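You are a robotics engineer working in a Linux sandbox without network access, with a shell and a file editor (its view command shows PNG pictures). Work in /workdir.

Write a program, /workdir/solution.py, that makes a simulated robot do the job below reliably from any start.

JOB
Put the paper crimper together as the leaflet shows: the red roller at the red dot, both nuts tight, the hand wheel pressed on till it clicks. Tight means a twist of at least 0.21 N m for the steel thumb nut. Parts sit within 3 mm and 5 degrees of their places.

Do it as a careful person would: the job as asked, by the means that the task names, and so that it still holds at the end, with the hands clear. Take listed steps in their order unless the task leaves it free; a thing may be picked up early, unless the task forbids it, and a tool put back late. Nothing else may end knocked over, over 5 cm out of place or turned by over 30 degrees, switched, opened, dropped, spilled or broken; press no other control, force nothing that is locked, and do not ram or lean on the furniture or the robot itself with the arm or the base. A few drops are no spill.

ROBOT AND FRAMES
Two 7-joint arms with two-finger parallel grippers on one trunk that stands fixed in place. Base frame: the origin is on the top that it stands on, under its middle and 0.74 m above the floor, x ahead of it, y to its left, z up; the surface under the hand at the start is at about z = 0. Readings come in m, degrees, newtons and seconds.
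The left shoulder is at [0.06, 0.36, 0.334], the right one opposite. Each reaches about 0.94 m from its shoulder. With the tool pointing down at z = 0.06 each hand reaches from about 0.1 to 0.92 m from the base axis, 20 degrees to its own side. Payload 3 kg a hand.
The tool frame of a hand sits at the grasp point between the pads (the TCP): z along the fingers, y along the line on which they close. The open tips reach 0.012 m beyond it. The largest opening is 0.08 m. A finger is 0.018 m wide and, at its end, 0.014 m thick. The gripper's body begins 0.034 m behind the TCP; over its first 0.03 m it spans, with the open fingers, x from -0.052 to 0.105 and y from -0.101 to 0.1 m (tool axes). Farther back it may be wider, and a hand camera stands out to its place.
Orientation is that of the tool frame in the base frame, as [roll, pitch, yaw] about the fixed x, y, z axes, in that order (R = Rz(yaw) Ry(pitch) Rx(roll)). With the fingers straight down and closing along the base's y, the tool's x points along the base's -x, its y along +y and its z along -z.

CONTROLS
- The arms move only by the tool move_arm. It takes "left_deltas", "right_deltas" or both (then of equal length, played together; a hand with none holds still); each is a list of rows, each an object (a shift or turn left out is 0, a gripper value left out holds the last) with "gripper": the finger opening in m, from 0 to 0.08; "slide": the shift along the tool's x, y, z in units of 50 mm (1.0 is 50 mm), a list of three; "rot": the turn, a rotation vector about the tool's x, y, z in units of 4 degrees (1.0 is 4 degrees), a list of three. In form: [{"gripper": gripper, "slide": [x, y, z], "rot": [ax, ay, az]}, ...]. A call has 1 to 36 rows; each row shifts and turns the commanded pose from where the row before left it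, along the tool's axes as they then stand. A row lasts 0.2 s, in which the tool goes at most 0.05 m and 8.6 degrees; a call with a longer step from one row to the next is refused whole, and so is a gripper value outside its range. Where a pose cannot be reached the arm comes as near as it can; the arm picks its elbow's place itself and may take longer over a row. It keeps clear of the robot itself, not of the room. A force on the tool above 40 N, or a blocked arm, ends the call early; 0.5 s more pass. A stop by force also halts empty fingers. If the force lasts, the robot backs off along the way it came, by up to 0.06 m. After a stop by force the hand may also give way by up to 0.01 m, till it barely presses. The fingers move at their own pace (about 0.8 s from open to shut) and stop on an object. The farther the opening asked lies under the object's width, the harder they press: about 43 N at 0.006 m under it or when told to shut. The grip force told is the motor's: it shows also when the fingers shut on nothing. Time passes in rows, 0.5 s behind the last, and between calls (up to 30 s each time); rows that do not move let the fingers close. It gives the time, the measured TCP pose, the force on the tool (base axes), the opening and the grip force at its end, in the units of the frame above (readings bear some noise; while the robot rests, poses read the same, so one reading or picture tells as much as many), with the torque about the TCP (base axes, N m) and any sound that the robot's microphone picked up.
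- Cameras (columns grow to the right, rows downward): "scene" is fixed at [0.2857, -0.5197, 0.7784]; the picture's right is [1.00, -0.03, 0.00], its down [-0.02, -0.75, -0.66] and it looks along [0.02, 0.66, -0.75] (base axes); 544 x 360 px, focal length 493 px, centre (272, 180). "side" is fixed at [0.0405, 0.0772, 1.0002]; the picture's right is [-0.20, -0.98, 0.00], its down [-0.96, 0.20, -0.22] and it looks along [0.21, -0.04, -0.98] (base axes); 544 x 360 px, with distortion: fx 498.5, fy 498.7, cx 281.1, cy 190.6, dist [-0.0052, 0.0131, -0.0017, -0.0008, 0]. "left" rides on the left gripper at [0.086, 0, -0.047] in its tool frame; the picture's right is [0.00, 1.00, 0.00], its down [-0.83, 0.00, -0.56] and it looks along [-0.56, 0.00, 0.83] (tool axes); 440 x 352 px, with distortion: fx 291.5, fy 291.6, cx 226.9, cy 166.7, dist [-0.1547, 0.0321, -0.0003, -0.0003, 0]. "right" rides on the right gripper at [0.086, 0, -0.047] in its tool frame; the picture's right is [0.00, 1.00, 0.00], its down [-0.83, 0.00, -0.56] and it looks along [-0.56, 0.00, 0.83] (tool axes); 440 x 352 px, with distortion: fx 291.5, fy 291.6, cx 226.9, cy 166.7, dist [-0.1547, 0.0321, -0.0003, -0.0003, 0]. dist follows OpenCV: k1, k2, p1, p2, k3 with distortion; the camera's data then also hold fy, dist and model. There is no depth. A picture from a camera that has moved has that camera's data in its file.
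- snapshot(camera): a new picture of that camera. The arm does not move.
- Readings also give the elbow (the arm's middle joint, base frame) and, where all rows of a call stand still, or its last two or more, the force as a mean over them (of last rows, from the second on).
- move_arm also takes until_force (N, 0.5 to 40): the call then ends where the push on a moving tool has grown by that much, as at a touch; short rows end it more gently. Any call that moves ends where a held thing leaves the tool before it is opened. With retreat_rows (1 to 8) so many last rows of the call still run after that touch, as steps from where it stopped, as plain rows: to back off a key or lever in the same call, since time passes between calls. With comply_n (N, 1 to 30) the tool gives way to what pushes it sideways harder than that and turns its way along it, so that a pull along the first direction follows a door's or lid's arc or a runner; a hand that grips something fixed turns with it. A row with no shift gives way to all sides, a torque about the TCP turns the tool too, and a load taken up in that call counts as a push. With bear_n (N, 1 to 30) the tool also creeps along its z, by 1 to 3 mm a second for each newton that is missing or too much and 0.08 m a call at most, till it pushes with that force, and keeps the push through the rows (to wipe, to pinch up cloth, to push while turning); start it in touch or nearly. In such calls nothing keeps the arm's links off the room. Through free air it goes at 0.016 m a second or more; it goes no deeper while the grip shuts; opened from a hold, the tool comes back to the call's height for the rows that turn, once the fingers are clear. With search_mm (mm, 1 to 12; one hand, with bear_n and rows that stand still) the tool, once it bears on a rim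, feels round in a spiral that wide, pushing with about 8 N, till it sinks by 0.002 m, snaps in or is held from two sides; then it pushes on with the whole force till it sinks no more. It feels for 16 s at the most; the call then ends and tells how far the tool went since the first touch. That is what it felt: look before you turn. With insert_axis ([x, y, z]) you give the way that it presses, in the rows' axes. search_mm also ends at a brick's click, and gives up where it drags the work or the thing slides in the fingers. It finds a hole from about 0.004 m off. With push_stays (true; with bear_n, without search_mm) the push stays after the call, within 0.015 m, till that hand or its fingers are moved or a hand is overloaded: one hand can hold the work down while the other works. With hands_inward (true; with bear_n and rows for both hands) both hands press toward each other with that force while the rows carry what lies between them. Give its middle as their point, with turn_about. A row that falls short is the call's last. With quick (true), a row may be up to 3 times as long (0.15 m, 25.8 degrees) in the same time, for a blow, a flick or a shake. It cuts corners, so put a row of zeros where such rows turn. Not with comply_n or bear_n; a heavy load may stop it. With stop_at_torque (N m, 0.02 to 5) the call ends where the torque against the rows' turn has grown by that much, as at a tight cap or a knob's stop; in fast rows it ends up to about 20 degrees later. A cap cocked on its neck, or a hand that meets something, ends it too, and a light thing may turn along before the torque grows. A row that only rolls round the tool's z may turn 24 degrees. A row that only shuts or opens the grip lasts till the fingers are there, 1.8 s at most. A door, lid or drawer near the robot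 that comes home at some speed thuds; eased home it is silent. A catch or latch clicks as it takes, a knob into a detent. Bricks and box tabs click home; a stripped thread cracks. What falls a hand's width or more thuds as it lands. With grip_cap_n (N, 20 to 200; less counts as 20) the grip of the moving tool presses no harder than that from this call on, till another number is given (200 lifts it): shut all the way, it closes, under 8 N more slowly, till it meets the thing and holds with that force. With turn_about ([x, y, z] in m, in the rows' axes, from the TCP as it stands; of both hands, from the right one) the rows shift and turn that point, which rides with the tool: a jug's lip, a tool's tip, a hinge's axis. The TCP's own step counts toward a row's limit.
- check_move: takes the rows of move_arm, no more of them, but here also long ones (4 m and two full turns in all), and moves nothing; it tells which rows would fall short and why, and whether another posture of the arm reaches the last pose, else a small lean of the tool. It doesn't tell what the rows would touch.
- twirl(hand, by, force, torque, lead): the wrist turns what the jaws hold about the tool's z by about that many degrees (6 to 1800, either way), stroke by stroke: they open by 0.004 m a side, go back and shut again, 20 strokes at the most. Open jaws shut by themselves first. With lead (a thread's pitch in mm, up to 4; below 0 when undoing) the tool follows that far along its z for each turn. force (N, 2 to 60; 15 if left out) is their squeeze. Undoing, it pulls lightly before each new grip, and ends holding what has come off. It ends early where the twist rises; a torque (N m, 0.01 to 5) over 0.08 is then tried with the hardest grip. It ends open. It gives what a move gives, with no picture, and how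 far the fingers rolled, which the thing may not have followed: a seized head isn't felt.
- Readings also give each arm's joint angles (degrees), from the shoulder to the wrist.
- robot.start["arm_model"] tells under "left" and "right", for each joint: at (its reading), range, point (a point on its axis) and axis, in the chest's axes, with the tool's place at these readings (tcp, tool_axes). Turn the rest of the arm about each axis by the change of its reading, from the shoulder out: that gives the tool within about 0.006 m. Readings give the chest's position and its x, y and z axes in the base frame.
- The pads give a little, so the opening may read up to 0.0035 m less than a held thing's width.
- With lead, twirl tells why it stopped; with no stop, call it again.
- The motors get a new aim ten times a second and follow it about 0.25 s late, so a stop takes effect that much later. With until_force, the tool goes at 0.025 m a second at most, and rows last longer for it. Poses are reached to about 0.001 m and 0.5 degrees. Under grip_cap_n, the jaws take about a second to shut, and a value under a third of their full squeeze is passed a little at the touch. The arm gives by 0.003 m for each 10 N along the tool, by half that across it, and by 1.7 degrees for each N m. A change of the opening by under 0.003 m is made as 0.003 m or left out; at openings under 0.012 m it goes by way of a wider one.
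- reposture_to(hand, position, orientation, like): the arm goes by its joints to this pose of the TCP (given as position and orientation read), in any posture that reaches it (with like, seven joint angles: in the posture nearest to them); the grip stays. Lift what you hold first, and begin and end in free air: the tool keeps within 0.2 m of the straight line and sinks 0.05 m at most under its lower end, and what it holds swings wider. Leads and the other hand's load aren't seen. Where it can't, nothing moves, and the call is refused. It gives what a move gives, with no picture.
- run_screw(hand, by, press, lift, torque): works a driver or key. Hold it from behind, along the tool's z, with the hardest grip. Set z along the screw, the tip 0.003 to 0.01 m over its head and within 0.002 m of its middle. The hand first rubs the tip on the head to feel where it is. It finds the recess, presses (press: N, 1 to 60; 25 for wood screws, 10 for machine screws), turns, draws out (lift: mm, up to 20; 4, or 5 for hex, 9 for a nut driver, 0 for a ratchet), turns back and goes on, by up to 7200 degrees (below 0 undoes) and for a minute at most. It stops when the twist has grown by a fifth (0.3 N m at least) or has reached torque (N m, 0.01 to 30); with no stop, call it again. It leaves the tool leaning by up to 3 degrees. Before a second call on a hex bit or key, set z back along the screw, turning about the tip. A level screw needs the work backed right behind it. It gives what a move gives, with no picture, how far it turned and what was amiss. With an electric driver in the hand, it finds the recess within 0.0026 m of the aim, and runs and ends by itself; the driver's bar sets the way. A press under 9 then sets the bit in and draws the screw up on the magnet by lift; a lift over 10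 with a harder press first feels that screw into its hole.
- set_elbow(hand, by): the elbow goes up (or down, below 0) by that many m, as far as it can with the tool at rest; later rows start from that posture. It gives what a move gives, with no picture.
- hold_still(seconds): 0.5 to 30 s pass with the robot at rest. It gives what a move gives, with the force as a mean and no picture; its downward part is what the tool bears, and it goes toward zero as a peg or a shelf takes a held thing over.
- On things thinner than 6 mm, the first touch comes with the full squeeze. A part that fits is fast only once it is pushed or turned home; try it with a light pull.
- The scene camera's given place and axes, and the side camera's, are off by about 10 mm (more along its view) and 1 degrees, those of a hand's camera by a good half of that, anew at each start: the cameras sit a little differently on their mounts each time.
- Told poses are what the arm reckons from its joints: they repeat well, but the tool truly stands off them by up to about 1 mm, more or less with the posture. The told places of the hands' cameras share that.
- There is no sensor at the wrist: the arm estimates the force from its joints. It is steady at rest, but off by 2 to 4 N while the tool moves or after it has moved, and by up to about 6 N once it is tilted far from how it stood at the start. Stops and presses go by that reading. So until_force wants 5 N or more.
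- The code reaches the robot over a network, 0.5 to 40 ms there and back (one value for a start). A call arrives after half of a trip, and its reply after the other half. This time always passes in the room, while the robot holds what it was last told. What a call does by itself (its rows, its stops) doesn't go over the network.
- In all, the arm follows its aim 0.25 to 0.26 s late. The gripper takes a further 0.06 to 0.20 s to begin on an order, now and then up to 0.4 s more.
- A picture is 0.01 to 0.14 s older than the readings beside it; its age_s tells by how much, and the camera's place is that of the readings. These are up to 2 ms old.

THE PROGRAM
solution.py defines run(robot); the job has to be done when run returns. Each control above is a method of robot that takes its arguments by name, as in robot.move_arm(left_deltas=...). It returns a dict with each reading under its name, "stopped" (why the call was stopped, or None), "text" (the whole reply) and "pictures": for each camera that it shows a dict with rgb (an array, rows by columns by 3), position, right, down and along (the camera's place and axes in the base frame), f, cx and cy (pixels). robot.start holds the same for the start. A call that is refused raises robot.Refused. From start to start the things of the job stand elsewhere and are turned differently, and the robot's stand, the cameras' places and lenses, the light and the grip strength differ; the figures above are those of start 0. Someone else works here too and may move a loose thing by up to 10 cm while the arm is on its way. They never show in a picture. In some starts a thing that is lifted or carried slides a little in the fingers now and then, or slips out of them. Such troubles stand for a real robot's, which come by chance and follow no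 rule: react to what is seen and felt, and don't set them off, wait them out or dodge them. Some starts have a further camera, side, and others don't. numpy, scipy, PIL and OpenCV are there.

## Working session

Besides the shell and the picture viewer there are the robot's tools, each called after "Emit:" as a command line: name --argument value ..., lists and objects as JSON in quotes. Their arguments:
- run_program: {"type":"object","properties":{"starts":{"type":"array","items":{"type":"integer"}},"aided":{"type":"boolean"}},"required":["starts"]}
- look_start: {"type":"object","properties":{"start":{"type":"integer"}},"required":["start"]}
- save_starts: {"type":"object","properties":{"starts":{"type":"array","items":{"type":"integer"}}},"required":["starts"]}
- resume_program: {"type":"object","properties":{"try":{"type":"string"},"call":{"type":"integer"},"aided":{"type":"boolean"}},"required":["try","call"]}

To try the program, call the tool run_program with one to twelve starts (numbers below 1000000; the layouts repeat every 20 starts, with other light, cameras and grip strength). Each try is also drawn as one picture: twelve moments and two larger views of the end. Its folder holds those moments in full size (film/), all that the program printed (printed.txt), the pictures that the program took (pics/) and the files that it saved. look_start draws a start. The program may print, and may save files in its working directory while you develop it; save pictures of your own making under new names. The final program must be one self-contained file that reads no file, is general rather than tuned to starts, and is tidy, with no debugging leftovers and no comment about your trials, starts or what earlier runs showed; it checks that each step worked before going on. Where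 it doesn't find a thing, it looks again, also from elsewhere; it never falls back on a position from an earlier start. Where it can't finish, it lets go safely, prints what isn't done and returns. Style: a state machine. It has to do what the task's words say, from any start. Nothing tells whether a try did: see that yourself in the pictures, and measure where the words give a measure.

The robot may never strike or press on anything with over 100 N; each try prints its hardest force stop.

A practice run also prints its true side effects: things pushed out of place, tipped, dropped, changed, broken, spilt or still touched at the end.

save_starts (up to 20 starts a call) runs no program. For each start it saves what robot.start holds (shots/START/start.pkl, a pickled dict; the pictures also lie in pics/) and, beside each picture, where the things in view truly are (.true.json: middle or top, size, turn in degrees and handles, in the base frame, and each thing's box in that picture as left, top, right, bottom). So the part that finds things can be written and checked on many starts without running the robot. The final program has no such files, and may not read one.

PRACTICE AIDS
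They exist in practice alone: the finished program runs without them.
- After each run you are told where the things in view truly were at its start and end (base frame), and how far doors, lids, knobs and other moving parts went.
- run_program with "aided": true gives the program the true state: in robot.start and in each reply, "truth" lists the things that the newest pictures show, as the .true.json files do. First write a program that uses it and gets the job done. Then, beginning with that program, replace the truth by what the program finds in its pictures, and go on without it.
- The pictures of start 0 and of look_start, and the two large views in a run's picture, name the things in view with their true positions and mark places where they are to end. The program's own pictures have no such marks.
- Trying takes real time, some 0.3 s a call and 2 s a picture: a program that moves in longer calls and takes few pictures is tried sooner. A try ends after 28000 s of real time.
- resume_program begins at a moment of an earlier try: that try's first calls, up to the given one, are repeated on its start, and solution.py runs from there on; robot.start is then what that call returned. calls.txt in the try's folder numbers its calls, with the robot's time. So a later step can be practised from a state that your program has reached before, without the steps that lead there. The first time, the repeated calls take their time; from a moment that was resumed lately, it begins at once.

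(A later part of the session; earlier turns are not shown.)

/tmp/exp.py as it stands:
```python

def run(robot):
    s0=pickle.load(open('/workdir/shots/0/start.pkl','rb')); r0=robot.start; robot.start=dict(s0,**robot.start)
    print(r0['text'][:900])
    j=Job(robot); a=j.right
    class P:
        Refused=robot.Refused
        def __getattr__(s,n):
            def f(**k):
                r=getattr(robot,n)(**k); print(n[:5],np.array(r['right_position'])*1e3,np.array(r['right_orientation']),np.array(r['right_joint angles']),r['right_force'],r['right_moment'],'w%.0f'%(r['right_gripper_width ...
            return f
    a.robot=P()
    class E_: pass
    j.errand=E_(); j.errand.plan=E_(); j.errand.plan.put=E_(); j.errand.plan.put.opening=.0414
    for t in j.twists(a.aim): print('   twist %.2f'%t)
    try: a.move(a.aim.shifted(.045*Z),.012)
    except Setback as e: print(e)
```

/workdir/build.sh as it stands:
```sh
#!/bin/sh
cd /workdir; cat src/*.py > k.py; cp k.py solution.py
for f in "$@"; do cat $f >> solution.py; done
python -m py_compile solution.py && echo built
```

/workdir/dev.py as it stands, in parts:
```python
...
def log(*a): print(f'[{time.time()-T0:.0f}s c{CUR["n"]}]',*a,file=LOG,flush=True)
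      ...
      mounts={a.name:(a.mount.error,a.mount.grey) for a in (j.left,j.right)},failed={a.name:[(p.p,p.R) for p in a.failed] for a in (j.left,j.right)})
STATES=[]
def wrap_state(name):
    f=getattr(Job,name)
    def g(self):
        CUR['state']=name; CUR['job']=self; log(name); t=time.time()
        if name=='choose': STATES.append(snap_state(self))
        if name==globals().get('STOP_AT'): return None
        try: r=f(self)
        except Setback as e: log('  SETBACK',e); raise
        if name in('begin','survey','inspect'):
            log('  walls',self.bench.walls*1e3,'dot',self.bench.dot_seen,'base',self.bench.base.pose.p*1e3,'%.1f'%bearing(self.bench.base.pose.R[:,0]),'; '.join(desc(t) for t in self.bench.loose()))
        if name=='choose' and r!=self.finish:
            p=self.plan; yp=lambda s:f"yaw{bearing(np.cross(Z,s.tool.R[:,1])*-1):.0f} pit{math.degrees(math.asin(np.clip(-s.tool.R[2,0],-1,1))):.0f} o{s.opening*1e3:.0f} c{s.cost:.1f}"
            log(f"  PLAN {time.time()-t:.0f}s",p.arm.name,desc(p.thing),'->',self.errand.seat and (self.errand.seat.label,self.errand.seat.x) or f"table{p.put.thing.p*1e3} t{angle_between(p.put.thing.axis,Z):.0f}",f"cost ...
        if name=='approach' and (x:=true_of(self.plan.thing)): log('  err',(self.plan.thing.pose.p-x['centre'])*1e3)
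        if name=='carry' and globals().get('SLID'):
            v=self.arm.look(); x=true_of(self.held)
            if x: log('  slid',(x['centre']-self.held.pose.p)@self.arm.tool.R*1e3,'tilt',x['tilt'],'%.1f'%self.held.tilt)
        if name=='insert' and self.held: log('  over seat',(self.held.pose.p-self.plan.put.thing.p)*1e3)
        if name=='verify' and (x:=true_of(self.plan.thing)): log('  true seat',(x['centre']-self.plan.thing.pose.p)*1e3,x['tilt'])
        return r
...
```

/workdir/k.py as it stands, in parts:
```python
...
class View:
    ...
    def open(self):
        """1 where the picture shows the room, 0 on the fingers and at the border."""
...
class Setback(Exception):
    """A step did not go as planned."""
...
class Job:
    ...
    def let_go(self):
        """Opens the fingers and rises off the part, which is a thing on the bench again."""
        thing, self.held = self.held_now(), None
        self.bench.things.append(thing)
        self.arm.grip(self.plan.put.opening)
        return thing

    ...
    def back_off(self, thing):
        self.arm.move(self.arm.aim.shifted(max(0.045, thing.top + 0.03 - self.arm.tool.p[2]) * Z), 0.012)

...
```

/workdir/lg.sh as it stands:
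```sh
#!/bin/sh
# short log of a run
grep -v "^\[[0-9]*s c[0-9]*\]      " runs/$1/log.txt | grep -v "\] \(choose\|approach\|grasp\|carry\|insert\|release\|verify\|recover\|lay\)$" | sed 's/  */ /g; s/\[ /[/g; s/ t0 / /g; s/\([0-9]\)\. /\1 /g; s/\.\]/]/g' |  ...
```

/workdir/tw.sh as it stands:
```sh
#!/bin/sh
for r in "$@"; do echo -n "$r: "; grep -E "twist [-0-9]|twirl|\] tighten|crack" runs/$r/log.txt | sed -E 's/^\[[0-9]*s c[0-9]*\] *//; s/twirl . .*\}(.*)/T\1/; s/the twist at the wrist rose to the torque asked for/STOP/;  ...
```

```bash
cd /workdir; python - <<'E'
s=open('dev.py').read()
s=s.replace("""        try: r=f(self)
""","""        COUNT[name]=COUNT.get(name,0)+1
        if globals().get('FAULTS',{}).get(name)==COUNT[name]:
            if name=='press': self.back_off(self.let_go())
            log('  INJECTED'); raise Setback('injected')
        try: r=f(self)
""").replace("STATES=[]\n","STATES=[]; COUNT={}\n")
open('dev.py','w').write(s)
E
echo "FAULTS={'screw':2,'tighten':2,'press':1}" > /tmp/exp.py; ./build.sh dev.py /tmp/exp.py
```

```text
built
```

Emit:
run_program --starts '[35,37,20,25]' --aided true

```text
start 35: the program ran to its end; ended at 1652 s after 764 calls; force stops 0; side effects: none; picture: runs/043_start35/film.png
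truly, at the start (base frame, m): brass bush middle [0.183, 0.08, 0.008], turned -61.0 degrees; brass bush middle [0.494, 0.243, 0.008], turned 102.0 degrees; spacer sleeve middle [0.377, 0.362, 0.066], turned -77.0 degrees; idle roller middle [0.391, 0.302, 0.061], turned -77.0 degrees; brass bush middle [0.335, -0.071, 0.008], turned -28.0 degrees; brass bush middle [0.276, 0.008, 0.018], turned 41.0 degrees; spacer sleeve middle [0.468, -0.085, 0.066], turned -87.0 degrees; drive roller middle [0.569, -0.033, 0.015], turned -87.0 degrees; bearing plate middle [0.226, 0.013, 0.005], turned -18.0 degrees; steel thumb nut middle [0.204, 0.225, 0.009], turned 3.0 degrees; steel thumb nut middle [0.48, 0.064, 0.009], turned -16.0 degrees; hand wheel middle [0.478, 0.158, 0.014], turned -75.0 degrees; parts block middle [0.436, -0.056, 0.022], turned -87.0 degrees; paper crimper leaflet middle [0.638, 0.248, 0.133], turned -93.0 degrees; parts block middle [0.354, 0.325, 0.022], turned -77.0 degrees; brass thumb nut middle [0.508, -0.28, 0.009], turned 90.0 degrees
truly, at the end (base frame, m): brass bush middle [0.408, 0.141, 0.109], turned 128.0 degrees; brass bush middle [0.408, 0.141, 0.019], turned -19.0 degrees; spacer sleeve middle [0.408, 0.191, 0.058], turned -67.0 degrees; idle roller middle [0.409, 0.14, 0.062], turned -7.0 degrees; brass bush middle [0.408, 0.109, 0.109], turned 15.0 degrees; brass bush middle [0.408, 0.109, 0.019], turned 109.0 degrees; spacer sleeve middle [0.408, 0.059, 0.058], turned -37.0 degrees; drive roller middle [0.408, 0.109, 0.069], turned 1.0 degrees; bearing plate middle [0.408, 0.126, 0.103], turned -90.0 degrees; steel thumb nut middle [0.408, 0.191, 0.117], turned -17.0 degrees; steel thumb nut middle [0.408, 0.059, 0.117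], turned -13.0 degrees; hand wheel middle [0.408, 0.109, 0.133], turned 102.0 degrees
lower bush: in place
approach: the bush is no longer where it was
lower bush: in place
red roller: in place
idle roller: in place
sleeve: in place
sleeve: in place
plate: in place
upper bush: in place
upper bush: in place
screw: injected
thumb nut: in place
tighten: injected
thumb nut: in place
press: injected
hand wheel: in place
The crimper is put together.

start 37: the program ran to its end; ended at 1574 s after 735 calls; force stops 0; side effects: none; picture: runs/043_start37/film.png
truly, at the start (base frame, m): brass bush middle [0.239, 0.182, 0.008], turned -110.0 degrees; brass bush middle [0.335, 0.092, 0.01], turned 94.0 degrees; spacer sleeve middle [0.483, 0.322, 0.066], turned -95.0 degrees; idle roller middle [0.461, 0.121, 0.055], turned 90.0 degrees; brass bush middle [0.412, -0.071, 0.008], turned -18.0 degrees; brass bush middle [0.462, 0.166, 0.008], turned -42.0 degrees; spacer sleeve middle [0.469, -0.163, 0.066], turned -83.0 degrees; drive roller middle [0.431, -0.237, 0.062], turned 158.0 degrees; bearing plate middle [0.185, 0.109, 0.005], turned -13.0 degrees; steel thumb nut middle [0.327, 0.231, 0.009], turned -130.0 degrees; steel thumb nut middle [0.338, -0.049, 0.009], turned 163.0 degrees; hand wheel middle [0.491, 0.012, 0.014], turned -166.0 degrees; parts block middle [0.45, 0.294, 0.022], turned -95.0 degrees; paper crimper leaflet middle [0.637, 0.06, 0.133], turned -91.0 degrees; parts block middle [0.434, -0.136, 0.022], turned -83.0 degrees; brass thumb nut middle [0.508, -0.33, 0.009], turned 90.0 degrees
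truly, at the end (base frame, m): brass bush middle [0.408, 0.06, 0.019], turned -151.0 degrees; brass bush middle [0.408, 0.06, 0.109], turned 25.0 degrees; spacer sleeve middle [0.408, 0.141, 0.058], turned 115.0 degrees; idle roller middle [0.408, 0.091, 0.062], turned 166.0 degrees; brass bush middle [0.408, 0.091, 0.109], turned -61.0 degrees; brass bush middle [0.408, 0.091, 0.019], turned 137.0 degrees; spacer sleeve middle [0.408, 0.009, 0.058], turned -33.0 degrees; drive roller middle [0.408, 0.06, 0.069], turned 158.0 degrees; bearing plate middle [0.408, 0.076, 0.103], turned -90.0 degrees; steel thumb nut middle [0.408, 0.141, 0.117], turned -156.0 degrees; steel thumb nut middle [0.408, 0.009, 0.117], turned 128.0 degrees; hand wheel middle [0.408, 0.06, 0.133], turned 55.0 degrees
lower bush: in place
lower bush: in place
red roller: in place
idle roller: in place
sleeve: in place
sleeve: in place
plate: in place
upper bush: in place
inspect: no bush shows where one was expected
upper bush: in place
screw: injected
thumb nut: in place
tighten: injected
thumb nut: in place
press: injected
hand wheel: in place
The crimper is put together.

start 20: the program ran to its end; ended at 1350 s after 542 calls; force stops 0; side effects: none; picture: runs/043_start20/film.png
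truly, at the start (base frame, m): brass bush middle [0.299, 0.037, 0.026], turned 121.0 degrees; brass bush middle [0.245, 0.252, 0.008], turned -53.0 degrees; spacer sleeve middle [0.403, 0.319, 0.066], turned -89.0 degrees; idle roller middle [0.392, 0.102, 0.055], turned 166.0 degrees; brass bush middle [0.139, 0.121, 0.008], turned -125.0 degrees; brass bush middle [0.312, 0.104, 0.026], turned 16.0 degrees; spacer sleeve middle [0.356, -0.188, 0.066], turned -91.0 degrees; drive roller middle [0.324, -0.067, 0.062], turned -95.0 degrees; bearing plate middle [0.136, -0.014, 0.005], turned -123.0 degrees; steel thumb nut middle [0.255, 0.141, 0.009], turned -146.0 degrees; steel thumb nut middle [0.236, -0.04, 0.009], turned 131.0 degrees; hand wheel middle [0.391, 0.013, 0.014], turned -32.0 degrees; parts block middle [0.372, 0.288, 0.022], turned -89.0 degrees; paper crimper leaflet middle [0.544, 0.085, 0.133], turned -91.0 degrees; brass thumb nut middle [0.408, -0.33, 0.009], turned 90.0 degrees; parts block middle [0.326, -0.157, 0.022], turned -91.0 degrees
truly, at the end (base frame, m): brass bush middle [0.308, 0.09, 0.019], turned -78.0 degrees; brass bush middle [0.308, 0.06, 0.109], turned -164.0 degrees; spacer sleeve middle [0.309, 0.009, 0.058], turned -39.0 degrees; idle roller middle [0.308, 0.09, 0.062], turned -134.0 degrees; brass bush middle [0.308, 0.091, 0.109], turned 45.0 degrees; brass bush middle [0.308, 0.06, 0.019], turned -164.0 degrees; spacer sleeve middle [0.308, 0.141, 0.058], turned -61.0 degrees; drive roller middle [0.308, 0.06, 0.069], turned -95.0 degrees; bearing plate middle [0.308, 0.076, 0.103], turned 90.0 degrees; steel thumb nut middle [0.308, 0.009, 0.117], turned -162.0 degrees; steel thumb nut middle [0.308, 0.141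, 0.117], turned 102.0 degrees; hand wheel middle [0.308, 0.06, 0.133], turned 178.0 degrees
begin: the crimper's base is not found
lower bush: in place
lower bush: in place
red roller: in place
idle roller: in place
sleeve: in place
sleeve: in place
plate: in place
upper bush: in place
upper bush: in place
screw: injected
thumb nut: in place
tighten: injected
thumb nut: in place
press: injected
hand wheel: in place
The crimper is put together.

start 25: the program ran to its end; ended at 1304 s after 649 calls; force stops 0; side effects: none; picture: runs/043_start25/film.png
truly, at the start (base frame, m): brass bush middle [0.242, 0.1, 0.008], turned 8.0 degrees; brass bush middle [0.322, 0.333, 0.008], turned 40.0 degrees; spacer sleeve middle [0.399, 0.297, 0.066], turned -88.0 degrees; idle roller middle [0.454, 0.146, 0.055], turned -38.0 degrees; brass bush middle [0.487, -0.241, 0.008], turned -168.0 degrees; brass bush middle [0.321, -0.085, 0.008], turned -56.0 degrees; spacer sleeve middle [0.479, -0.166, 0.066], turned -90.0 degrees; drive roller middle [0.508, -0.056, 0.062], turned 149.0 degrees; bearing plate middle [0.184, 0.052, 0.005], turned -31.0 degrees; steel thumb nut middle [0.301, 0.097, 0.009], turned 110.0 degrees; steel thumb nut middle [0.299, 0.04, 0.009], turned 94.0 degrees; hand wheel middle [0.478, 0.019, 0.014], turned -26.0 degrees; paper crimper leaflet middle [0.642, 0.127, 0.133], turned -89.0 degrees; parts block middle [0.37, 0.265, 0.022], turned -88.0 degrees; parts block middle [0.448, -0.135, 0.022], turned -90.0 degrees; brass thumb nut middle [0.508, -0.33, 0.009], turned 90.0 degrees
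truly, at the end (base frame, m): brass bush middle [0.409, 0.091, 0.109], turned 59.0 degrees; brass bush middle [0.408, 0.09, 0.019], turned -14.0 degrees; spacer sleeve middle [0.408, 0.14, 0.058], turned -58.0 degrees; idle roller middle [0.408, 0.091, 0.062], turned 32.0 degrees; brass bush middle [0.408, 0.06, 0.109], turned 176.0 degrees; brass bush middle [0.408, 0.06, 0.019], turned -10.0 degrees; spacer sleeve middle [0.408, 0.008, 0.058], turned -40.0 degrees; drive roller middle [0.407, 0.06, 0.069], turned 126.0 degrees; bearing plate middle [0.408, 0.076, 0.103], turned -90.0 degrees; steel thumb nut middle [0.408, 0.009, 0.117], turned 77.0 degrees; steel thumb nut middle [0.408, 0.141, 0.117], turned 90.0 degrees; hand wheel middle [0.408, 0.06, 0.133], turned -155.0 degrees
lower bush: in place
lower bush: in place
red roller: in place
idle roller: in place
sleeve: in place
sleeve: in place
plate: in place
upper bush: in place
upper bush: in place
screw: injected
carry: the right hand did not arrive (stopped in row 5 (right hand): the held thing left the tool; the commanded pose is now the measured one)
tighten: injected
thumb nut: in place
thumb nut: in place
press: injected
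hand wheel: in place
The crimper is put together.
```

```bash
cd /workdir; for r in runs/043*; do echo -n "$(basename $r): "; grep -E "twist -?[0-9]|\] (screw|tighten|verify|press)$|SETBACK|INJ|twirl" $r/log.txt | sed -n '/screw/,$p' | sed -E 's/^\[[0-9]*s c[0-9]*\] *//; s/twirl . .*\}(.*)/(\1)/; s/the twist at the wrist rose to the torque asked for/STOP/; s/twist //; s/screw/S/; s/tighten/T/; s/verify/|/; s/SETBACK.*/SB/; s/^0\././; s/ +//g' | tr '\n' ' '; echo; done; for s in 35 37 20 25; do ./lg.sh 043_start$s 200 | grep -A6 INJ | grep -v "twist\|screw$" | cut -c1-200; echo; done; ./lg.sh 043_start20 200 | head -5; ./lg.sh 043_start37 200 | grep -B6 -A3 "no bush"
```

```text
043_start20: S (720.0) S INJECTED S (720.0) S (720.0) S (STOP347.0) T .36 .24 .24 .04 .37 | S (720.0) S (720.0) S (720.0) S (STOP12.0) T INJECTED S (STOP335.0) T .36 .40 | press INJECTED press | 
043_start25: S (720.0) S INJECTED SB S (720.0) S (720.0) S (STOP11.0) T .18 .08 .07 .30 .24 .13 .07 -0.02 .25 .23 T INJECTED S (720.0) S (720.0) S (720.0) S (STOP100.0) T .00 -0.15 .27 .20 .07 -0.09 .19 .07 .10 .10 T .07 .12 .14 .28 | S (360.0) T .16 .20 .11 .04 .37 .13 .15 .01 .21 .28 | press INJECTED press | 
043_start35: S (720.0) S INJECTED S (720.0) S (720.0) S (360.0) T .30 .18 .04 -0.07 .29 | S (720.0) S (720.0) S (720.0) S (STOP21.0) T INJECTED S (360.0) T .26 .10 .21 .08 -0.07 .29 | press INJECTED press | 
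043_start37: S (720.0) S INJECTED S (720.0) S (720.0) S (720.0) S (STOP12.0) T .19 .07 .05 .31 .27 | S (720.0) S (720.0) S (STOP22.0) T INJECTED S (STOP1.0) T .07 .32 .21 .16 .13 .14 .30 | press INJECTED press | 
[647s c513] INJECTED
[648s c515] survey
[663s c537] walls [752.8 582 ] dot True base [407.8 124.7 9 ] 90.0 nut[203.9 224.1 9 ] s0.57; hand wheel[570.8 -49.8 11.8] t1 s0.56; nut[407.9 58.5 121.8] s0.56
[665s c537] PLAN 2s right nut[407.9 58.5 121.8] s0.56 -> ('thumb nut', -66) cost 0.2 hold [0 0 6.5] | yaw-0 pit-0 o41 c0.0 | yaw-0 pit-0 o41 c0.0
[670s c543] err [-0.8 -0.1 -0.2]
--
[1005s c651] INJECTED
[1006s c653] survey
[1021s c675] seating 0.35 nut[407.8 190.7 124.3] s1.00 9
[1021s c675] walls [752.8 582 ] dot True base [407.8 124.7 9 ] 90.0 hand wheel[570.7 -50 11.8] t1 s0.56; nut[407.8 190.4 117 ] s0.62
[1021s c675] PLAN 0s right nut[407.8 190.4 117 ] s0.62 -> ('thumb nut', 66) cost 0.5 hold [0 0 6.5] | yaw-0 pit-0 o41 c0.3 | yaw-0 pit-0 o41 c0.0
[1026s c681] err [-0.9 0.1 0 ]
--
[1131s c731] INJECTED
[1131s c731] survey
[1145s c751] walls [752.8 582 ] dot True base [407.8 124.7 9 ] 90.0 hand wheel[408.4 108.7 131.9] s0.56
[1145s c751] PLAN 0s right hand wheel[408.4 108.7 131.9] s0.56 -> ('hand wheel', -15.5) cost 0.2 hold [0 0 10.5] | yaw-0 pit-0 o65 c0.0 | yaw-0 pit-0 o65 c0.0
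[1150s c756] err [-0.4 0 -2.1]
[1152s c759] press
[1158s c763] seating 0.43 hand wheel[407.8 109.2 132.9] s0.56 1

[714s c501] INJECTED
[715s c503] survey
[731s c525] walls [743 533] dot True base [408.8 75.6 9 ] 90.0 hand wheel[492 13 13.5] s0.55; nut[328.1 231.8 9 ] s0.63; nut[408.7 9.7 122.3] s0.66
[731s c525] PLAN 1s right nut[328.1 231.8 9 ] s0.63 -> ('thumb nut', 66) cost 0.9 hold [0 0 6.5] | yaw-0 pit-0 o41 c0.7 | yaw-0 pit-0 o41 c0.0
[738s c531] err [2 1.1 0 ]
[750s c542] over seat [0.3 -0.6 0.1]
--
[962s c601] INJECTED
[964s c603] survey
[978s c625] walls [743 533] dot True base [408.8 75.6 9 ] 90.0 hand wheel[492 12.9 13.5] s0.55; nut[408.6 9.6 117.2] s0.66
[979s c625] PLAN 0s right nut[408.6 9.6 117.2] s0.66 -> ('thumb nut', -66) cost 0.4 hold [0 0 6.5] | yaw-0 pit-0 o41 c0.2 | yaw-0 pit-0 o41 c0.0
[984s c631] err [1.2 0.4 0.2]
[999s c639] tighten
--
[1070s c702] INJECTED
[1070s c702] survey
[1084s c722] walls [743 533] dot True base [408.8 75.6 9 ] 90.0 hand wheel[408.6 60.5 134 ] s0.54
[1084s c722] PLAN 0s right hand wheel[408.6 60.5 134 ] s0.54 -> ('hand wheel', -15.5) cost 0.2 hold [0 0 10.5] | yaw-0 pit-0 o65 c0.0 | yaw-0 pit-0 o65 c0.0
[1088s c727] err [-0.1 0.7 -0 ]
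[1093s c730] press
[1099s c734] seating 0.45 hand wheel[408.8 60.1 132.9] s0.54 1

[620s c341] INJECTED
[621s c343] survey
[636s c365] walls [650.5 532 ] dot True base [308 75.3 9 ] 90.0 hand wheel[390.9 13.2 13.5] s0.57; nut[236.3 -39.8 9 ] s0.64; nut[308.3 9.3 122 ] s0.66
[636s c365] PLAN 0s right nut[308.3 9.3 122 ] s0.66 -> ('thumb nut', -66) cost 0.3 hold [0 0 6.5] | yaw-0 pit-0 o41 c0.0 | yaw-0 pit-0 o41 c0.0
[641s c371] err [0.1 0.1 -0 ]
--
[923s c441] INJECTED
[924s c443] survey
[938s c465] seating 0.35 nut[308 141.3 124.3] s1.00 9
[938s c465] walls [650.5 532 ] dot True base [308 75.3 9 ] 90.0 hand wheel[390.9 13.1 13.5] s0.57; nut[308.3 141.2 117.1] s0.64
[939s c465] PLAN 0s right nut[308.3 141.2 117.1] s0.64 -> ('thumb nut', 66) cost 0.6 hold [0 0 6.5] | yaw-0 pit-0 o41 c0.3 | yaw-0 pit-0 o41 c0.1
[944s c471] err [-0 0.5 0.1]
--
[1029s c509] INJECTED
[1029s c509] survey
[1042s c529] walls [650.5 532 ] dot True base [308 75.3 9 ] 90.0 hand wheel[308.6 60.4 134.1] s0.57
[1043s c529] PLAN 0s right hand wheel[308.6 60.4 134.1] s0.57 -> ('hand wheel', -15.5) cost 0.3 hold [0 0 10.5] | yaw-0 pit-0 o65 c0.1 | yaw-0 pit-0 o65 c0.1
[1047s c534] err [-1.1 0.5 0.1]
[1049s c537] press
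[1053s c541] seating 0.42 hand wheel[308 59.8 132.9] s0.57 1

[418s c278] INJECTED
[419s c280] survey
[432s c302] seating 0.65 nut[408.8 9.4 120.7] s1.00 9
[433s c302] seating 0.67 nut[408.8 9.4 124.3] s1.00 9
[434s c302] walls [746.6 532 ] dot True base [408.6 75.4 9 ] 90.2 hand wheel[478.8 19.6 13.5] s0.53; nut[299.6 40.4 9 ] s0.62; nut[408.9 9 121.4] s0.64
[437s c302] PLAN 3s right nut[299.6 40.4 9 ] s0.62 -> ('thumb nut', 66) cost 0.3 hold [0 0 6.5] | yaw-0 pit-0 o41 c0.1 | yaw-0 pit-0 o41 c0.0
[442s c308] err [-0.4 1.3 0 ]
--
[582s c387] INJECTED
[584s c389] survey
[599s c411] walls [746.6 532 ] dot True base [408.6 75.4 9 ] 90.2 hand wheel[478.9 19.5 13.5] s0.53; nut[316.2 -73.6 9 ] s0.71; nut[408.9 9.1 117 ] s0.64
[601s c411] PLAN 1s right nut[316.2 -73.6 9 ] s0.71 -> ('thumb nut', 66) cost 0.4 hold [0 0 6.5] | yaw-0 pit-0 o41 c0.2 | yaw-0 pit-0 o41 c0.0
[607s c417] err [0.5 1.4 0 ]
[616s c428] over seat [-0.1 -0.1 0.3]
--
[948s c581] INJECTED
[948s c581] survey
[963s c601] walls [746.6 532 ] dot True base [408.6 75.4 9 ] 90.2 hand wheel[408.7 59.8 135.2] t1 s0.43
[963s c601] PLAN 0s right hand wheel[408.7 59.8 135.2] t1 s0.43 -> ('hand wheel', -15.5) cost 0.2 hold [0 0 10.5] | yaw-0 pit-0 o65 c0.0 | yaw-0 pit-0 o65 c0.0
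[967s c606] err [-0.6 1 1.2]
[967s c606] PLAN 0s right hand wheel[406.4 60 135.2] t1 s0.43 -> ('hand wheel', -15.5) cost 0.2 hold [0 0 10.5] | yaw-0 pit-0 o65 c0.0 | yaw-0 pit-0 o65 c0.0
[970s c611] err [-1.4 0.7 1.2]

[0s c0] begin
[46s c34] SETBACK the crimper's base is not found
[46s c34] begin
[162s c68] walls [650.5 532 ] dot True base [308 75.3 9 ] 90.0 plate[135.7 -13.5 5 ] s0.73; red roller[324.1 -66.9 62 ] s0.64; sleeve[356.3 -187.8 66 ] s0.84; sleeve[402.9 318.5 66 ] s0.74; hand wheel
[187s c68] PLAN 26s right bush[311.9 104.5 26 ] s0.64 -> ('lower bush', -15.5) cost 6.4 hold [-0.5 0 14 ] | yaw-120 pit-8 o35 c2.9 | yaw60 pit-8 o35 c2.4
[472s c321] err [1.2 0.7 0 ]
[483s c333] inspect
[491s c345] walls [743 533] dot True base [408.8 75.6 9 ] 90.0 hand wheel[491.9 12.8 13.5] s0.55; nut[339.1 -48.2 9 ] s0.66; nut[328 231.3 9 ] s0.63; bush[254.8 -3.8 8 ] t180 s0.59
[505s c345] PLAN 14s right bush[254.8 -3.8 8 ] t180 s0.59 -> table[255 -5 12.5] t110 cost 8.2 hold [-0.4 0 9.6] | yaw110 pit24 o35 c1.5 | yaw-90 pit-46 o35 c4.5
[512s c353] err [0 1 0]
[522s c365] inspect
[534s c377] SETBACK no bush shows where one was expected
[535s c379] survey
[562s c401] walls [743 533] dot True base [408.8 75.6 9 ] 90.0 hand wheel[492 13 13.5] s0.55; nut[338.9 -48.3 9 ] s0.66; nut[328 232 9] s0.63; bush[237 -72.9 10.4] t90 s0.52
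[571s c401] PLAN 9s right bush[237 -72.9 10.4] t90 s0.52 -> table[240 -80 9.6] t21 cost 7.5 hold [-3.2 0 9.9] | yaw-149 pit24 o35 c2.6 | yaw-0 pit-45 o35 c4.2
```

View /workdir/v/a.png

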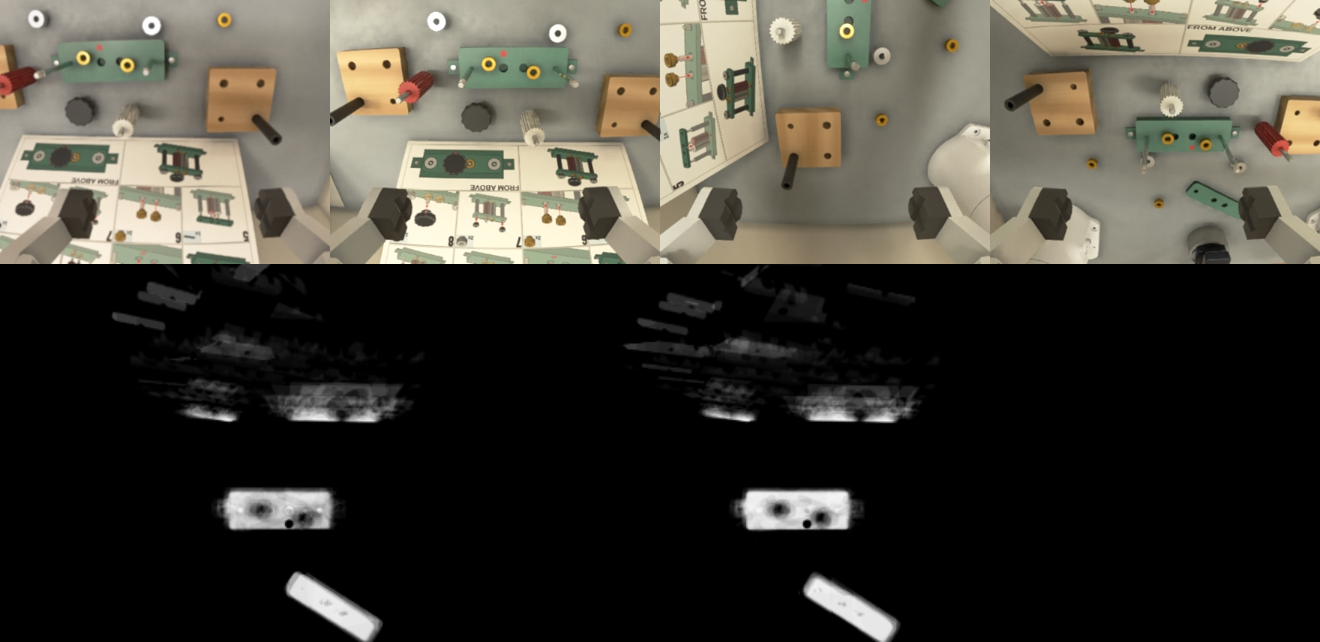

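Emit:
run_program --starts '[31,21,23,27,69,32]' --aided true

```text
start 31: the program ran to its end; ended at 1398 s after 596 calls; force stops 0; side effects: none; picture: runs/044_start31/film.png
truly, at the start (base frame, m): brass bush middle [0.224, -0.009, 0.009], turned -123.0 degrees; brass bush middle [0.325, 0.34, 0.008], turned -160.0 degrees; spacer sleeve middle [0.461, 0.317, 0.066], turned -92.0 degrees; idle roller middle [0.556, 0.252, 0.055], turned -160.0 degrees; brass bush middle [0.261, -0.102, 0.008], turned 80.0 degrees; brass bush middle [0.35, -0.146, 0.008], turned 112.0 degrees; spacer sleeve middle [0.472, -0.165, 0.066], turned -107.0 degrees; drive roller middle [0.504, 0.074, 0.062], turned 81.0 degrees; bearing plate middle [0.352, 0.44, 0.005], turned 168.0 degrees; steel thumb nut middle [0.311, 0.08, 0.009], turned 88.0 degrees; steel thumb nut middle [0.224, 0.014, 0.009], turned -115.0 degrees; hand wheel middle [0.493, 0.16, 0.014], turned 177.0 degrees; paper crimper leaflet middle [0.637, -0.008, 0.133], turned -90.0 degrees; parts block middle [0.429, 0.287, 0.022], turned -92.0 degrees; parts block middle [0.451, -0.126, 0.022], turned -107.0 degrees; brass thumb nut middle [0.508, -0.33, 0.009], turned 90.0 degrees
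truly, at the end (base frame, m): brass bush middle [0.408, 0.06, 0.109], turned 76.0 degrees; brass bush middle [0.409, 0.091, 0.109], turned -115.0 degrees; spacer sleeve middle [0.408, 0.141, 0.058], turned -62.0 degrees; idle roller middle [0.408, 0.091, 0.062], turned 85.0 degrees; brass bush middle [0.408, 0.06, 0.019], turned 132.0 degrees; brass bush middle [0.408, 0.091, 0.019], turned 40.0 degrees; spacer sleeve middle [0.408, 0.009, 0.058], turned 124.0 degrees; drive roller middle [0.407, 0.06, 0.069], turned 81.0 degrees; bearing plate middle [0.408, 0.075, 0.103], turned 90.0 degrees; steel thumb nut middle [0.408, 0.009, 0.117], turned 63.0 degrees; steel thumb nut middle [0.408, 0.141, 0.117], turned -139.0 degrees; hand wheel middle [0.407, 0.06, 0.133], turned -43.0 degrees
insert: the right hand did not arrive (stopped in row 3 (right hand): the held thing left the tool; the commanded pose is now the measured one)
lower bush: in place
lower bush: in place
red roller: in place
idle roller: in place
sleeve: in place
sleeve: in place
plate: in place
upper bush: in place
upper bush: in place
thumb nut: in place
thumb nut: in place
hand wheel: in place
The crimper is put together.

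start 21: the program ran to its end; ended at 1154 s after 499 calls; force stops 0; side effects: none; picture: runs/044_start21/film.png
truly, at the start (base frame, m): brass bush middle [0.378, -0.003, 0.008], turned -139.0 degrees; brass bush middle [0.281, 0.294, 0.026], turned -114.0 degrees; spacer sleeve middle [0.429, 0.414, 0.066], turned -63.0 degrees; idle roller middle [0.353, 0.253, 0.055], turned -15.0 degrees; brass bush middle [0.313, 0.08, 0.008], turned 52.0 degrees; brass bush middle [0.466, 0.127, 0.008], turned 35.0 degrees; spacer sleeve middle [0.486, -0.125, 0.066], turned -91.0 degrees; drive roller middle [0.505, 0.08, 0.062], turned 88.0 degrees; bearing plate middle [0.18, -0.016, 0.005], turned -29.0 degrees; steel thumb nut middle [0.279, 0.287, 0.009], turned 23.0 degrees; steel thumb nut middle [0.341, -0.057, 0.009], turned 96.0 degrees; hand wheel middle [0.495, 0.19, 0.014], turned -9.0 degrees; parts block middle [0.415, 0.372, 0.022], turned -63.0 degrees; parts block middle [0.455, -0.094, 0.022], turned -91.0 degrees; paper crimper leaflet middle [0.642, 0.167, 0.133], turned -91.0 degrees; heart tile middle [0.378, -0.233, 0.013], turned -86.0 degrees
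truly, at the end (base frame, m): brass bush middle [0.408, 0.11, 0.109], turned -138.0 degrees; brass bush middle [0.408, 0.109, 0.019], turned 1.0 degrees; spacer sleeve middle [0.408, 0.191, 0.058], turned -32.0 degrees; idle roller middle [0.408, 0.141, 0.062], turned 54.0 degrees; brass bush middle [0.408, 0.141, 0.109], turned 40.0 degrees; brass bush middle [0.408, 0.141, 0.019], turned 156.0 degrees; spacer sleeve middle [0.408, 0.059, 0.058], turned -41.0 degrees; drive roller middle [0.407, 0.11, 0.069], turned 89.0 degrees; bearing plate middle [0.408, 0.125, 0.103], turned -90.0 degrees; steel thumb nut middle [0.408, 0.191, 0.117], turned -21.0 degrees; steel thumb nut middle [0.408, 0.059, 0.117], turned 54.0 degrees; hand wheel middle [0.407, 0.11, 0.133], turned 131.0 degrees
lower bush: in place
lower bush: in place
red roller: in place
idle roller: in place
sleeve: in place
sleeve: in place
plate: in place
approach: the bush is no longer where it was
upper bush: in place
upper bush: in place
thumb nut: in place
thumb nut: in place
hand wheel: in place
The crimper is put together.

start 23: the program ran to its end; ended at 1042 s after 431 calls; force stops 0; side effects: none; picture: runs/044_start23/film.png
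truly, at the start (base frame, m): brass bush middle [0.275, 0.255, 0.008], turned -58.0 degrees; brass bush middle [0.472, 0.151, 0.008], turned 93.0 degrees; spacer sleeve middle [0.491, 0.42, 0.066], turned -98.0 degrees; idle roller middle [0.428, 0.267, 0.055], turned 3.0 degrees; brass bush middle [0.414, 0.144, 0.026], turned 54.0 degrees; brass bush middle [0.439, 0.189, 0.026], turned -82.0 degrees; spacer sleeve middle [0.491, -0.101, 0.066], turned -82.0 degrees; drive roller middle [0.472, 0.082, 0.062], turned -95.0 degrees; bearing plate middle [0.227, 0.289, 0.005], turned 80.0 degrees; steel thumb nut middle [0.349, 0.387, 0.009], turned -178.0 degrees; steel thumb nut middle [0.251, -0.007, 0.009], turned -79.0 degrees; hand wheel middle [0.499, 0.253, 0.014], turned -10.0 degrees; paper crimper leaflet middle [0.646, 0.189, 0.133], turned -89.0 degrees; parts block middle [0.456, 0.394, 0.022], turned -98.0 degrees; parts block middle [0.456, -0.075, 0.022], turned -82.0 degrees; brass thumb nut middle [0.508, -0.23, 0.009], turned 90.0 degrees
truly, at the end (base frame, m): brass bush middle [0.408, 0.191, 0.109], turned -27.0 degrees; brass bush middle [0.408, 0.16, 0.109], turned 151.0 degrees; spacer sleeve middle [0.407, 0.241, 0.058], turned -69.0 degrees; idle roller middle [0.407, 0.191, 0.062], turned 63.0 degrees; brass bush middle [0.408, 0.16, 0.019], turned 4.0 degrees; brass bush middle [0.408, 0.191, 0.019], turned -112.0 degrees; spacer sleeve middle [0.408, 0.109, 0.058], turned -32.0 degrees; drive roller middle [0.408, 0.159, 0.069], turned -95.0 degrees; bearing plate middle [0.408, 0.176, 0.103], turned 90.0 degrees; steel thumb nut middle [0.408, 0.241, 0.117], turned 154.0 degrees; steel thumb nut middle [0.408, 0.109, 0.117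], turned -106.0 degrees; hand wheel middle [0.408, 0.159, 0.133], turned 130.0 degrees
lower bush: in place
lower bush: in place
red roller: in place
idle roller: in place
sleeve: in place
sleeve: in place
plate: in place
upper bush: in place
upper bush: in place
thumb nut: in place
thumb nut: in place
hand wheel: in place
The crimper is put together.

start 27: the program ran to its end; ended at 1234 s after 520 calls; force stops 0; side effects: none; picture: runs/044_start27/film.png
truly, at the start (base frame, m): brass bush middle [0.307, 0.115, 0.008], turned 106.0 degrees; brass bush middle [0.31, 0.241, 0.008], turned 10.0 degrees; spacer sleeve middle [0.476, 0.311, 0.066], turned -91.0 degrees; idle roller middle [0.58, 0.37, 0.055], turned -168.0 degrees; brass bush middle [0.287, 0.177, 0.008], turned -121.0 degrees; brass bush middle [0.238, -0.084, 0.008], turned 175.0 degrees; spacer sleeve middle [0.452, -0.182, 0.066], turned -100.0 degrees; drive roller middle [0.487, -0.028, 0.015], turned -90.0 degrees; bearing plate middle [0.255, 0.306, 0.005], turned -102.0 degrees; steel thumb nut middle [0.334, 0.162, 0.009], turned 168.0 degrees; steel thumb nut middle [0.256, -0.038, 0.009], turned 58.0 degrees; hand wheel middle [0.488, 0.139, 0.014], turned -105.0 degrees; paper crimper leaflet middle [0.641, 0.07, 0.133], turned -89.0 degrees; parts block middle [0.427, -0.147, 0.022], turned -100.0 degrees; parts block middle [0.444, 0.281, 0.022], turned -91.0 degrees; brass thumb nut middle [0.508, -0.33, 0.009], turned 90.0 degrees
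truly, at the end (base frame, m): brass bush middle [0.408, 0.09, 0.019], turned -14.0 degrees; brass bush middle [0.408, 0.06, 0.109], turned -101.0 degrees; spacer sleeve middle [0.408, 0.141, 0.058], turned -61.0 degrees; idle roller middle [0.408, 0.09, 0.062], turned 82.0 degrees; brass bush middle [0.408, 0.059, 0.019], turned -71.0 degrees; brass bush middle [0.408, 0.091, 0.109], turned -165.0 degrees; spacer sleeve middle [0.408, 0.009, 0.058], turned 129.0 degrees; drive roller middle [0.408, 0.06, 0.069], turned -178.0 degrees; bearing plate middle [0.408, 0.075, 0.103], turned 90.0 degrees; steel thumb nut middle [0.408, 0.141, 0.117], turned -45.0 degrees; steel thumb nut middle [0.408, 0.009, 0.117], turned 32.0 degrees; hand wheel middle [0.408, 0.06, 0.133], turned 44.0 degrees
approach: the bush is no longer where it was
lower bush: in place
lower bush: in place
red roller: in place
idle roller: in place
sleeve: in place
sleeve: in place
plate: in place
upper bush: in place
upper bush: in place
thumb nut: in place
thumb nut: in place
hand wheel: in place
The crimper is put together.

start 69: the program ran to its end; ended at 1322 s after 571 calls; force stops 0; side effects: none; picture: runs/044_start69/film.png
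truly, at the start (base frame, m): brass bush middle [0.286, 0.323, 0.008], turned 129.0 degrees; brass bush middle [0.457, 0.019, 0.01], turned -60.0 degrees; spacer sleeve middle [0.417, 0.411, 0.066], turned -67.0 degrees; idle roller middle [0.492, 0.266, 0.055], turned -7.0 degrees; brass bush middle [0.407, 0.181, 0.026], turned 15.0 degrees; brass bush middle [0.3, -0.096, 0.018], turned -56.0 degrees; spacer sleeve middle [0.476, -0.079, 0.066], turned -88.0 degrees; drive roller middle [0.512, 0.091, 0.015], turned -11.0 degrees; bearing plate middle [0.284, -0.028, 0.005], turned 115.0 degrees; steel thumb nut middle [0.285, 0.253, 0.009], turned -106.0 degrees; steel thumb nut middle [0.412, 0.046, 0.009], turned 73.0 degrees; hand wheel middle [0.482, 0.137, 0.014], turned -148.0 degrees; parts block middle [0.4, 0.371, 0.022], turned -67.0 degrees; paper crimper leaflet middle [0.639, 0.175, 0.133], turned -90.0 degrees; parts block middle [0.444, -0.05, 0.022], turned -88.0 degrees; brass thumb nut middle [0.508, -0.23, 0.009], turned 90.0 degrees
truly, at the end (base frame, m): brass bush middle [0.408, 0.159, 0.109], turned 122.0 degrees; brass bush middle [0.408, 0.19, 0.109], turned -172.0 degrees; spacer sleeve middle [0.408, 0.241, 0.058], turned -87.0 degrees; idle roller middle [0.408, 0.19, 0.062], turned 63.0 degrees; brass bush middle [0.408, 0.159, 0.019], turned 35.0 degrees; brass bush middle [0.408, 0.19, 0.019], turned -165.0 degrees; spacer sleeve middle [0.407, 0.109, 0.058], turned -38.0 degrees; drive roller middle [0.408, 0.159, 0.069], turned -35.0 degrees; bearing plate middle [0.408, 0.175, 0.103], turned 90.0 degrees; steel thumb nut middle [0.408, 0.109, 0.117], turned -155.0 degrees; steel thumb nut middle [0.408, 0.241, 0.117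], turned 85.0 degrees; hand wheel middle [0.408, 0.159, 0.133], turned 32.0 degrees
lower bush: in place
lower bush: in place
red roller: in place
idle roller: in place
sleeve: in place
sleeve: in place
plate: in place
upper bush: in place
upper bush: in place
thumb nut: in place
thumb nut: in place
hand wheel: in place
The crimper is put together.

start 32: the program ran to its end; ended at 1065 s after 460 calls; force stops 0; side effects: none; picture: runs/044_start32/film.png
truly, at the start (base frame, m): brass bush middle [0.36, 0.277, 0.008], turned 10.0 degrees; brass bush middle [0.283, 0.295, 0.008], turned -128.0 degrees; spacer sleeve middle [0.481, 0.358, 0.066], turned -81.0 degrees; idle roller middle [0.314, 0.119, 0.055], turned -112.0 degrees; brass bush middle [0.387, -0.202, 0.009], turned 3.0 degrees; brass bush middle [0.31, -0.108, 0.008], turned -100.0 degrees; spacer sleeve middle [0.486, -0.196, 0.066], turned -81.0 degrees; drive roller middle [0.496, -0.049, 0.062], turned -118.0 degrees; bearing plate middle [0.198, 0.031, 0.005], turned -103.0 degrees; steel thumb nut middle [0.317, 0.172, 0.009], turned -74.0 degrees; steel thumb nut middle [0.323, -0.178, 0.009], turned 8.0 degrees; hand wheel middle [0.484, 0.158, 0.014], turned -157.0 degrees; paper crimper leaflet middle [0.645, -0.001, 0.133], turned -89.0 degrees; parts block middle [0.451, -0.171, 0.022], turned -81.0 degrees; parts block middle [0.455, 0.322, 0.022], turned -81.0 degrees; heart tile middle [0.378, -0.283, 0.013], turned -86.0 degrees
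truly, at the end (base frame, m): brass bush middle [0.408, 0.09, 0.019], turned 133.0 degrees; brass bush middle [0.408, 0.059, 0.109], turned -109.0 degrees; spacer sleeve middle [0.408, 0.141, 0.058], turned -51.0 degrees; idle roller middle [0.408, 0.09, 0.062], turned -42.0 degrees; brass bush middle [0.408, 0.09, 0.109], turned 64.0 degrees; brass bush middle [0.408, 0.059, 0.019], turned 9.0 degrees; spacer sleeve middle [0.408, 0.008, 0.058], turned -30.0 degrees; drive roller middle [0.408, 0.058, 0.069], turned -119.0 degrees; bearing plate middle [0.409, 0.075, 0.103], turned -90.0 degrees; steel thumb nut middle [0.408, 0.009, 0.117], turned -101.0 degrees; steel thumb nut middle [0.408, 0.141, 0.117], turned -19.0 degrees; hand wheel middle [0.408, 0.058, 0.133], turned -18.0 degrees
lower bush: in place
lower bush: in place
red roller: in place
idle roller: in place
sleeve: in place
sleeve: in place
plate: in place
upper bush: in place
upper bush: in place
thumb nut: in place
thumb nut: in place
hand wheel: in place
The crimper is put together.
```

```bash
cd /workdir; cat > tw.sh <<'E'
#!/bin/sh
for r in "$@"; do echo -n "$(basename $r): "; grep -E "twist -?[0-9]|\] (tighten|verify|press)$|SETBACK|INJ|twirl|crack" $r/log.txt | sed -n '/twirl/,$p' | sed -E 's/^\[[0-9]*s c[0-9]*\] *//; s/twirl . .*\}(.*)/(\1)/; s/the twist at the wrist rose to the torque asked for/STOP/; s/twist //; s/tighten/T/; s/verify/|/; s/SETBACK.*/SB/; s/^0\././; s/ +//g; s/\.0\)/)/' | tr '\n' ' '; echo; done
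E
./tw.sh runs/044*; grep -h END runs/044*/log.txt; grep -c "search_mm" runs/044*/log.txt; grep -h "thud" runs/044*/log.txt | cut -c1-200
```

```text
044_start21: (720) (720) (720) (360) T .25 .05 .13 .45 .25 .14 -0.08 .20 .17 .16 T .36 | (720) (720) (720) (STOP21) T .44 .27 | press | 
044_start23: (720) (720) (720) (STOP11) T .39 .38 | (720) (720) (720) (STOP56) T .13 .21 .31 .18 .07 .02 .46 | press | 
044_start27: (720) (720) (720) (360) T .08 .24 .22 .14 .05 -0.03 .29 .21 .16 -0.02 T .17 .04 .25 .24 .10 .09 .33 | (720) (720) (720) (STOP99) T .26 .21 .10 -0.01 .12 .26 | press | 
044_start31: (720) (720) (720) (360) T .06 .15 .36 .21 .08 -0.08 .29 | (720) (720) (720) (STOP21) T .26 .25 .24 .07 -0.07 .33 | press | 
044_start32: (720) (720) (720) (STOP12) T .16 .10 .07 .20 .35 .09 .08 -0.05 .39 | (720) (720) (720) (STOP22) T .28 .41 | press | 
044_start69: (720) (720) (720) (STOP2) T .12 -0.04 .33 .50 | (720) (720) (720) (STOP11) T .17 -0.09 .33 .38 | press | 
[1001s c499] END cpu 193
[939s c431] END cpu 173
[1082s c520] END cpu 232
[1247s c596] END cpu 330
[923s c460] END cpu 134
[1116s c571] END cpu 242
runs/044_start21/log.txt:4
runs/044_start23/log.txt:1
runs/044_start27/log.txt:2
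runs/044_start31/log.txt:1
runs/044_start32/log.txt:1
runs/044_start69/log.txt:1
```

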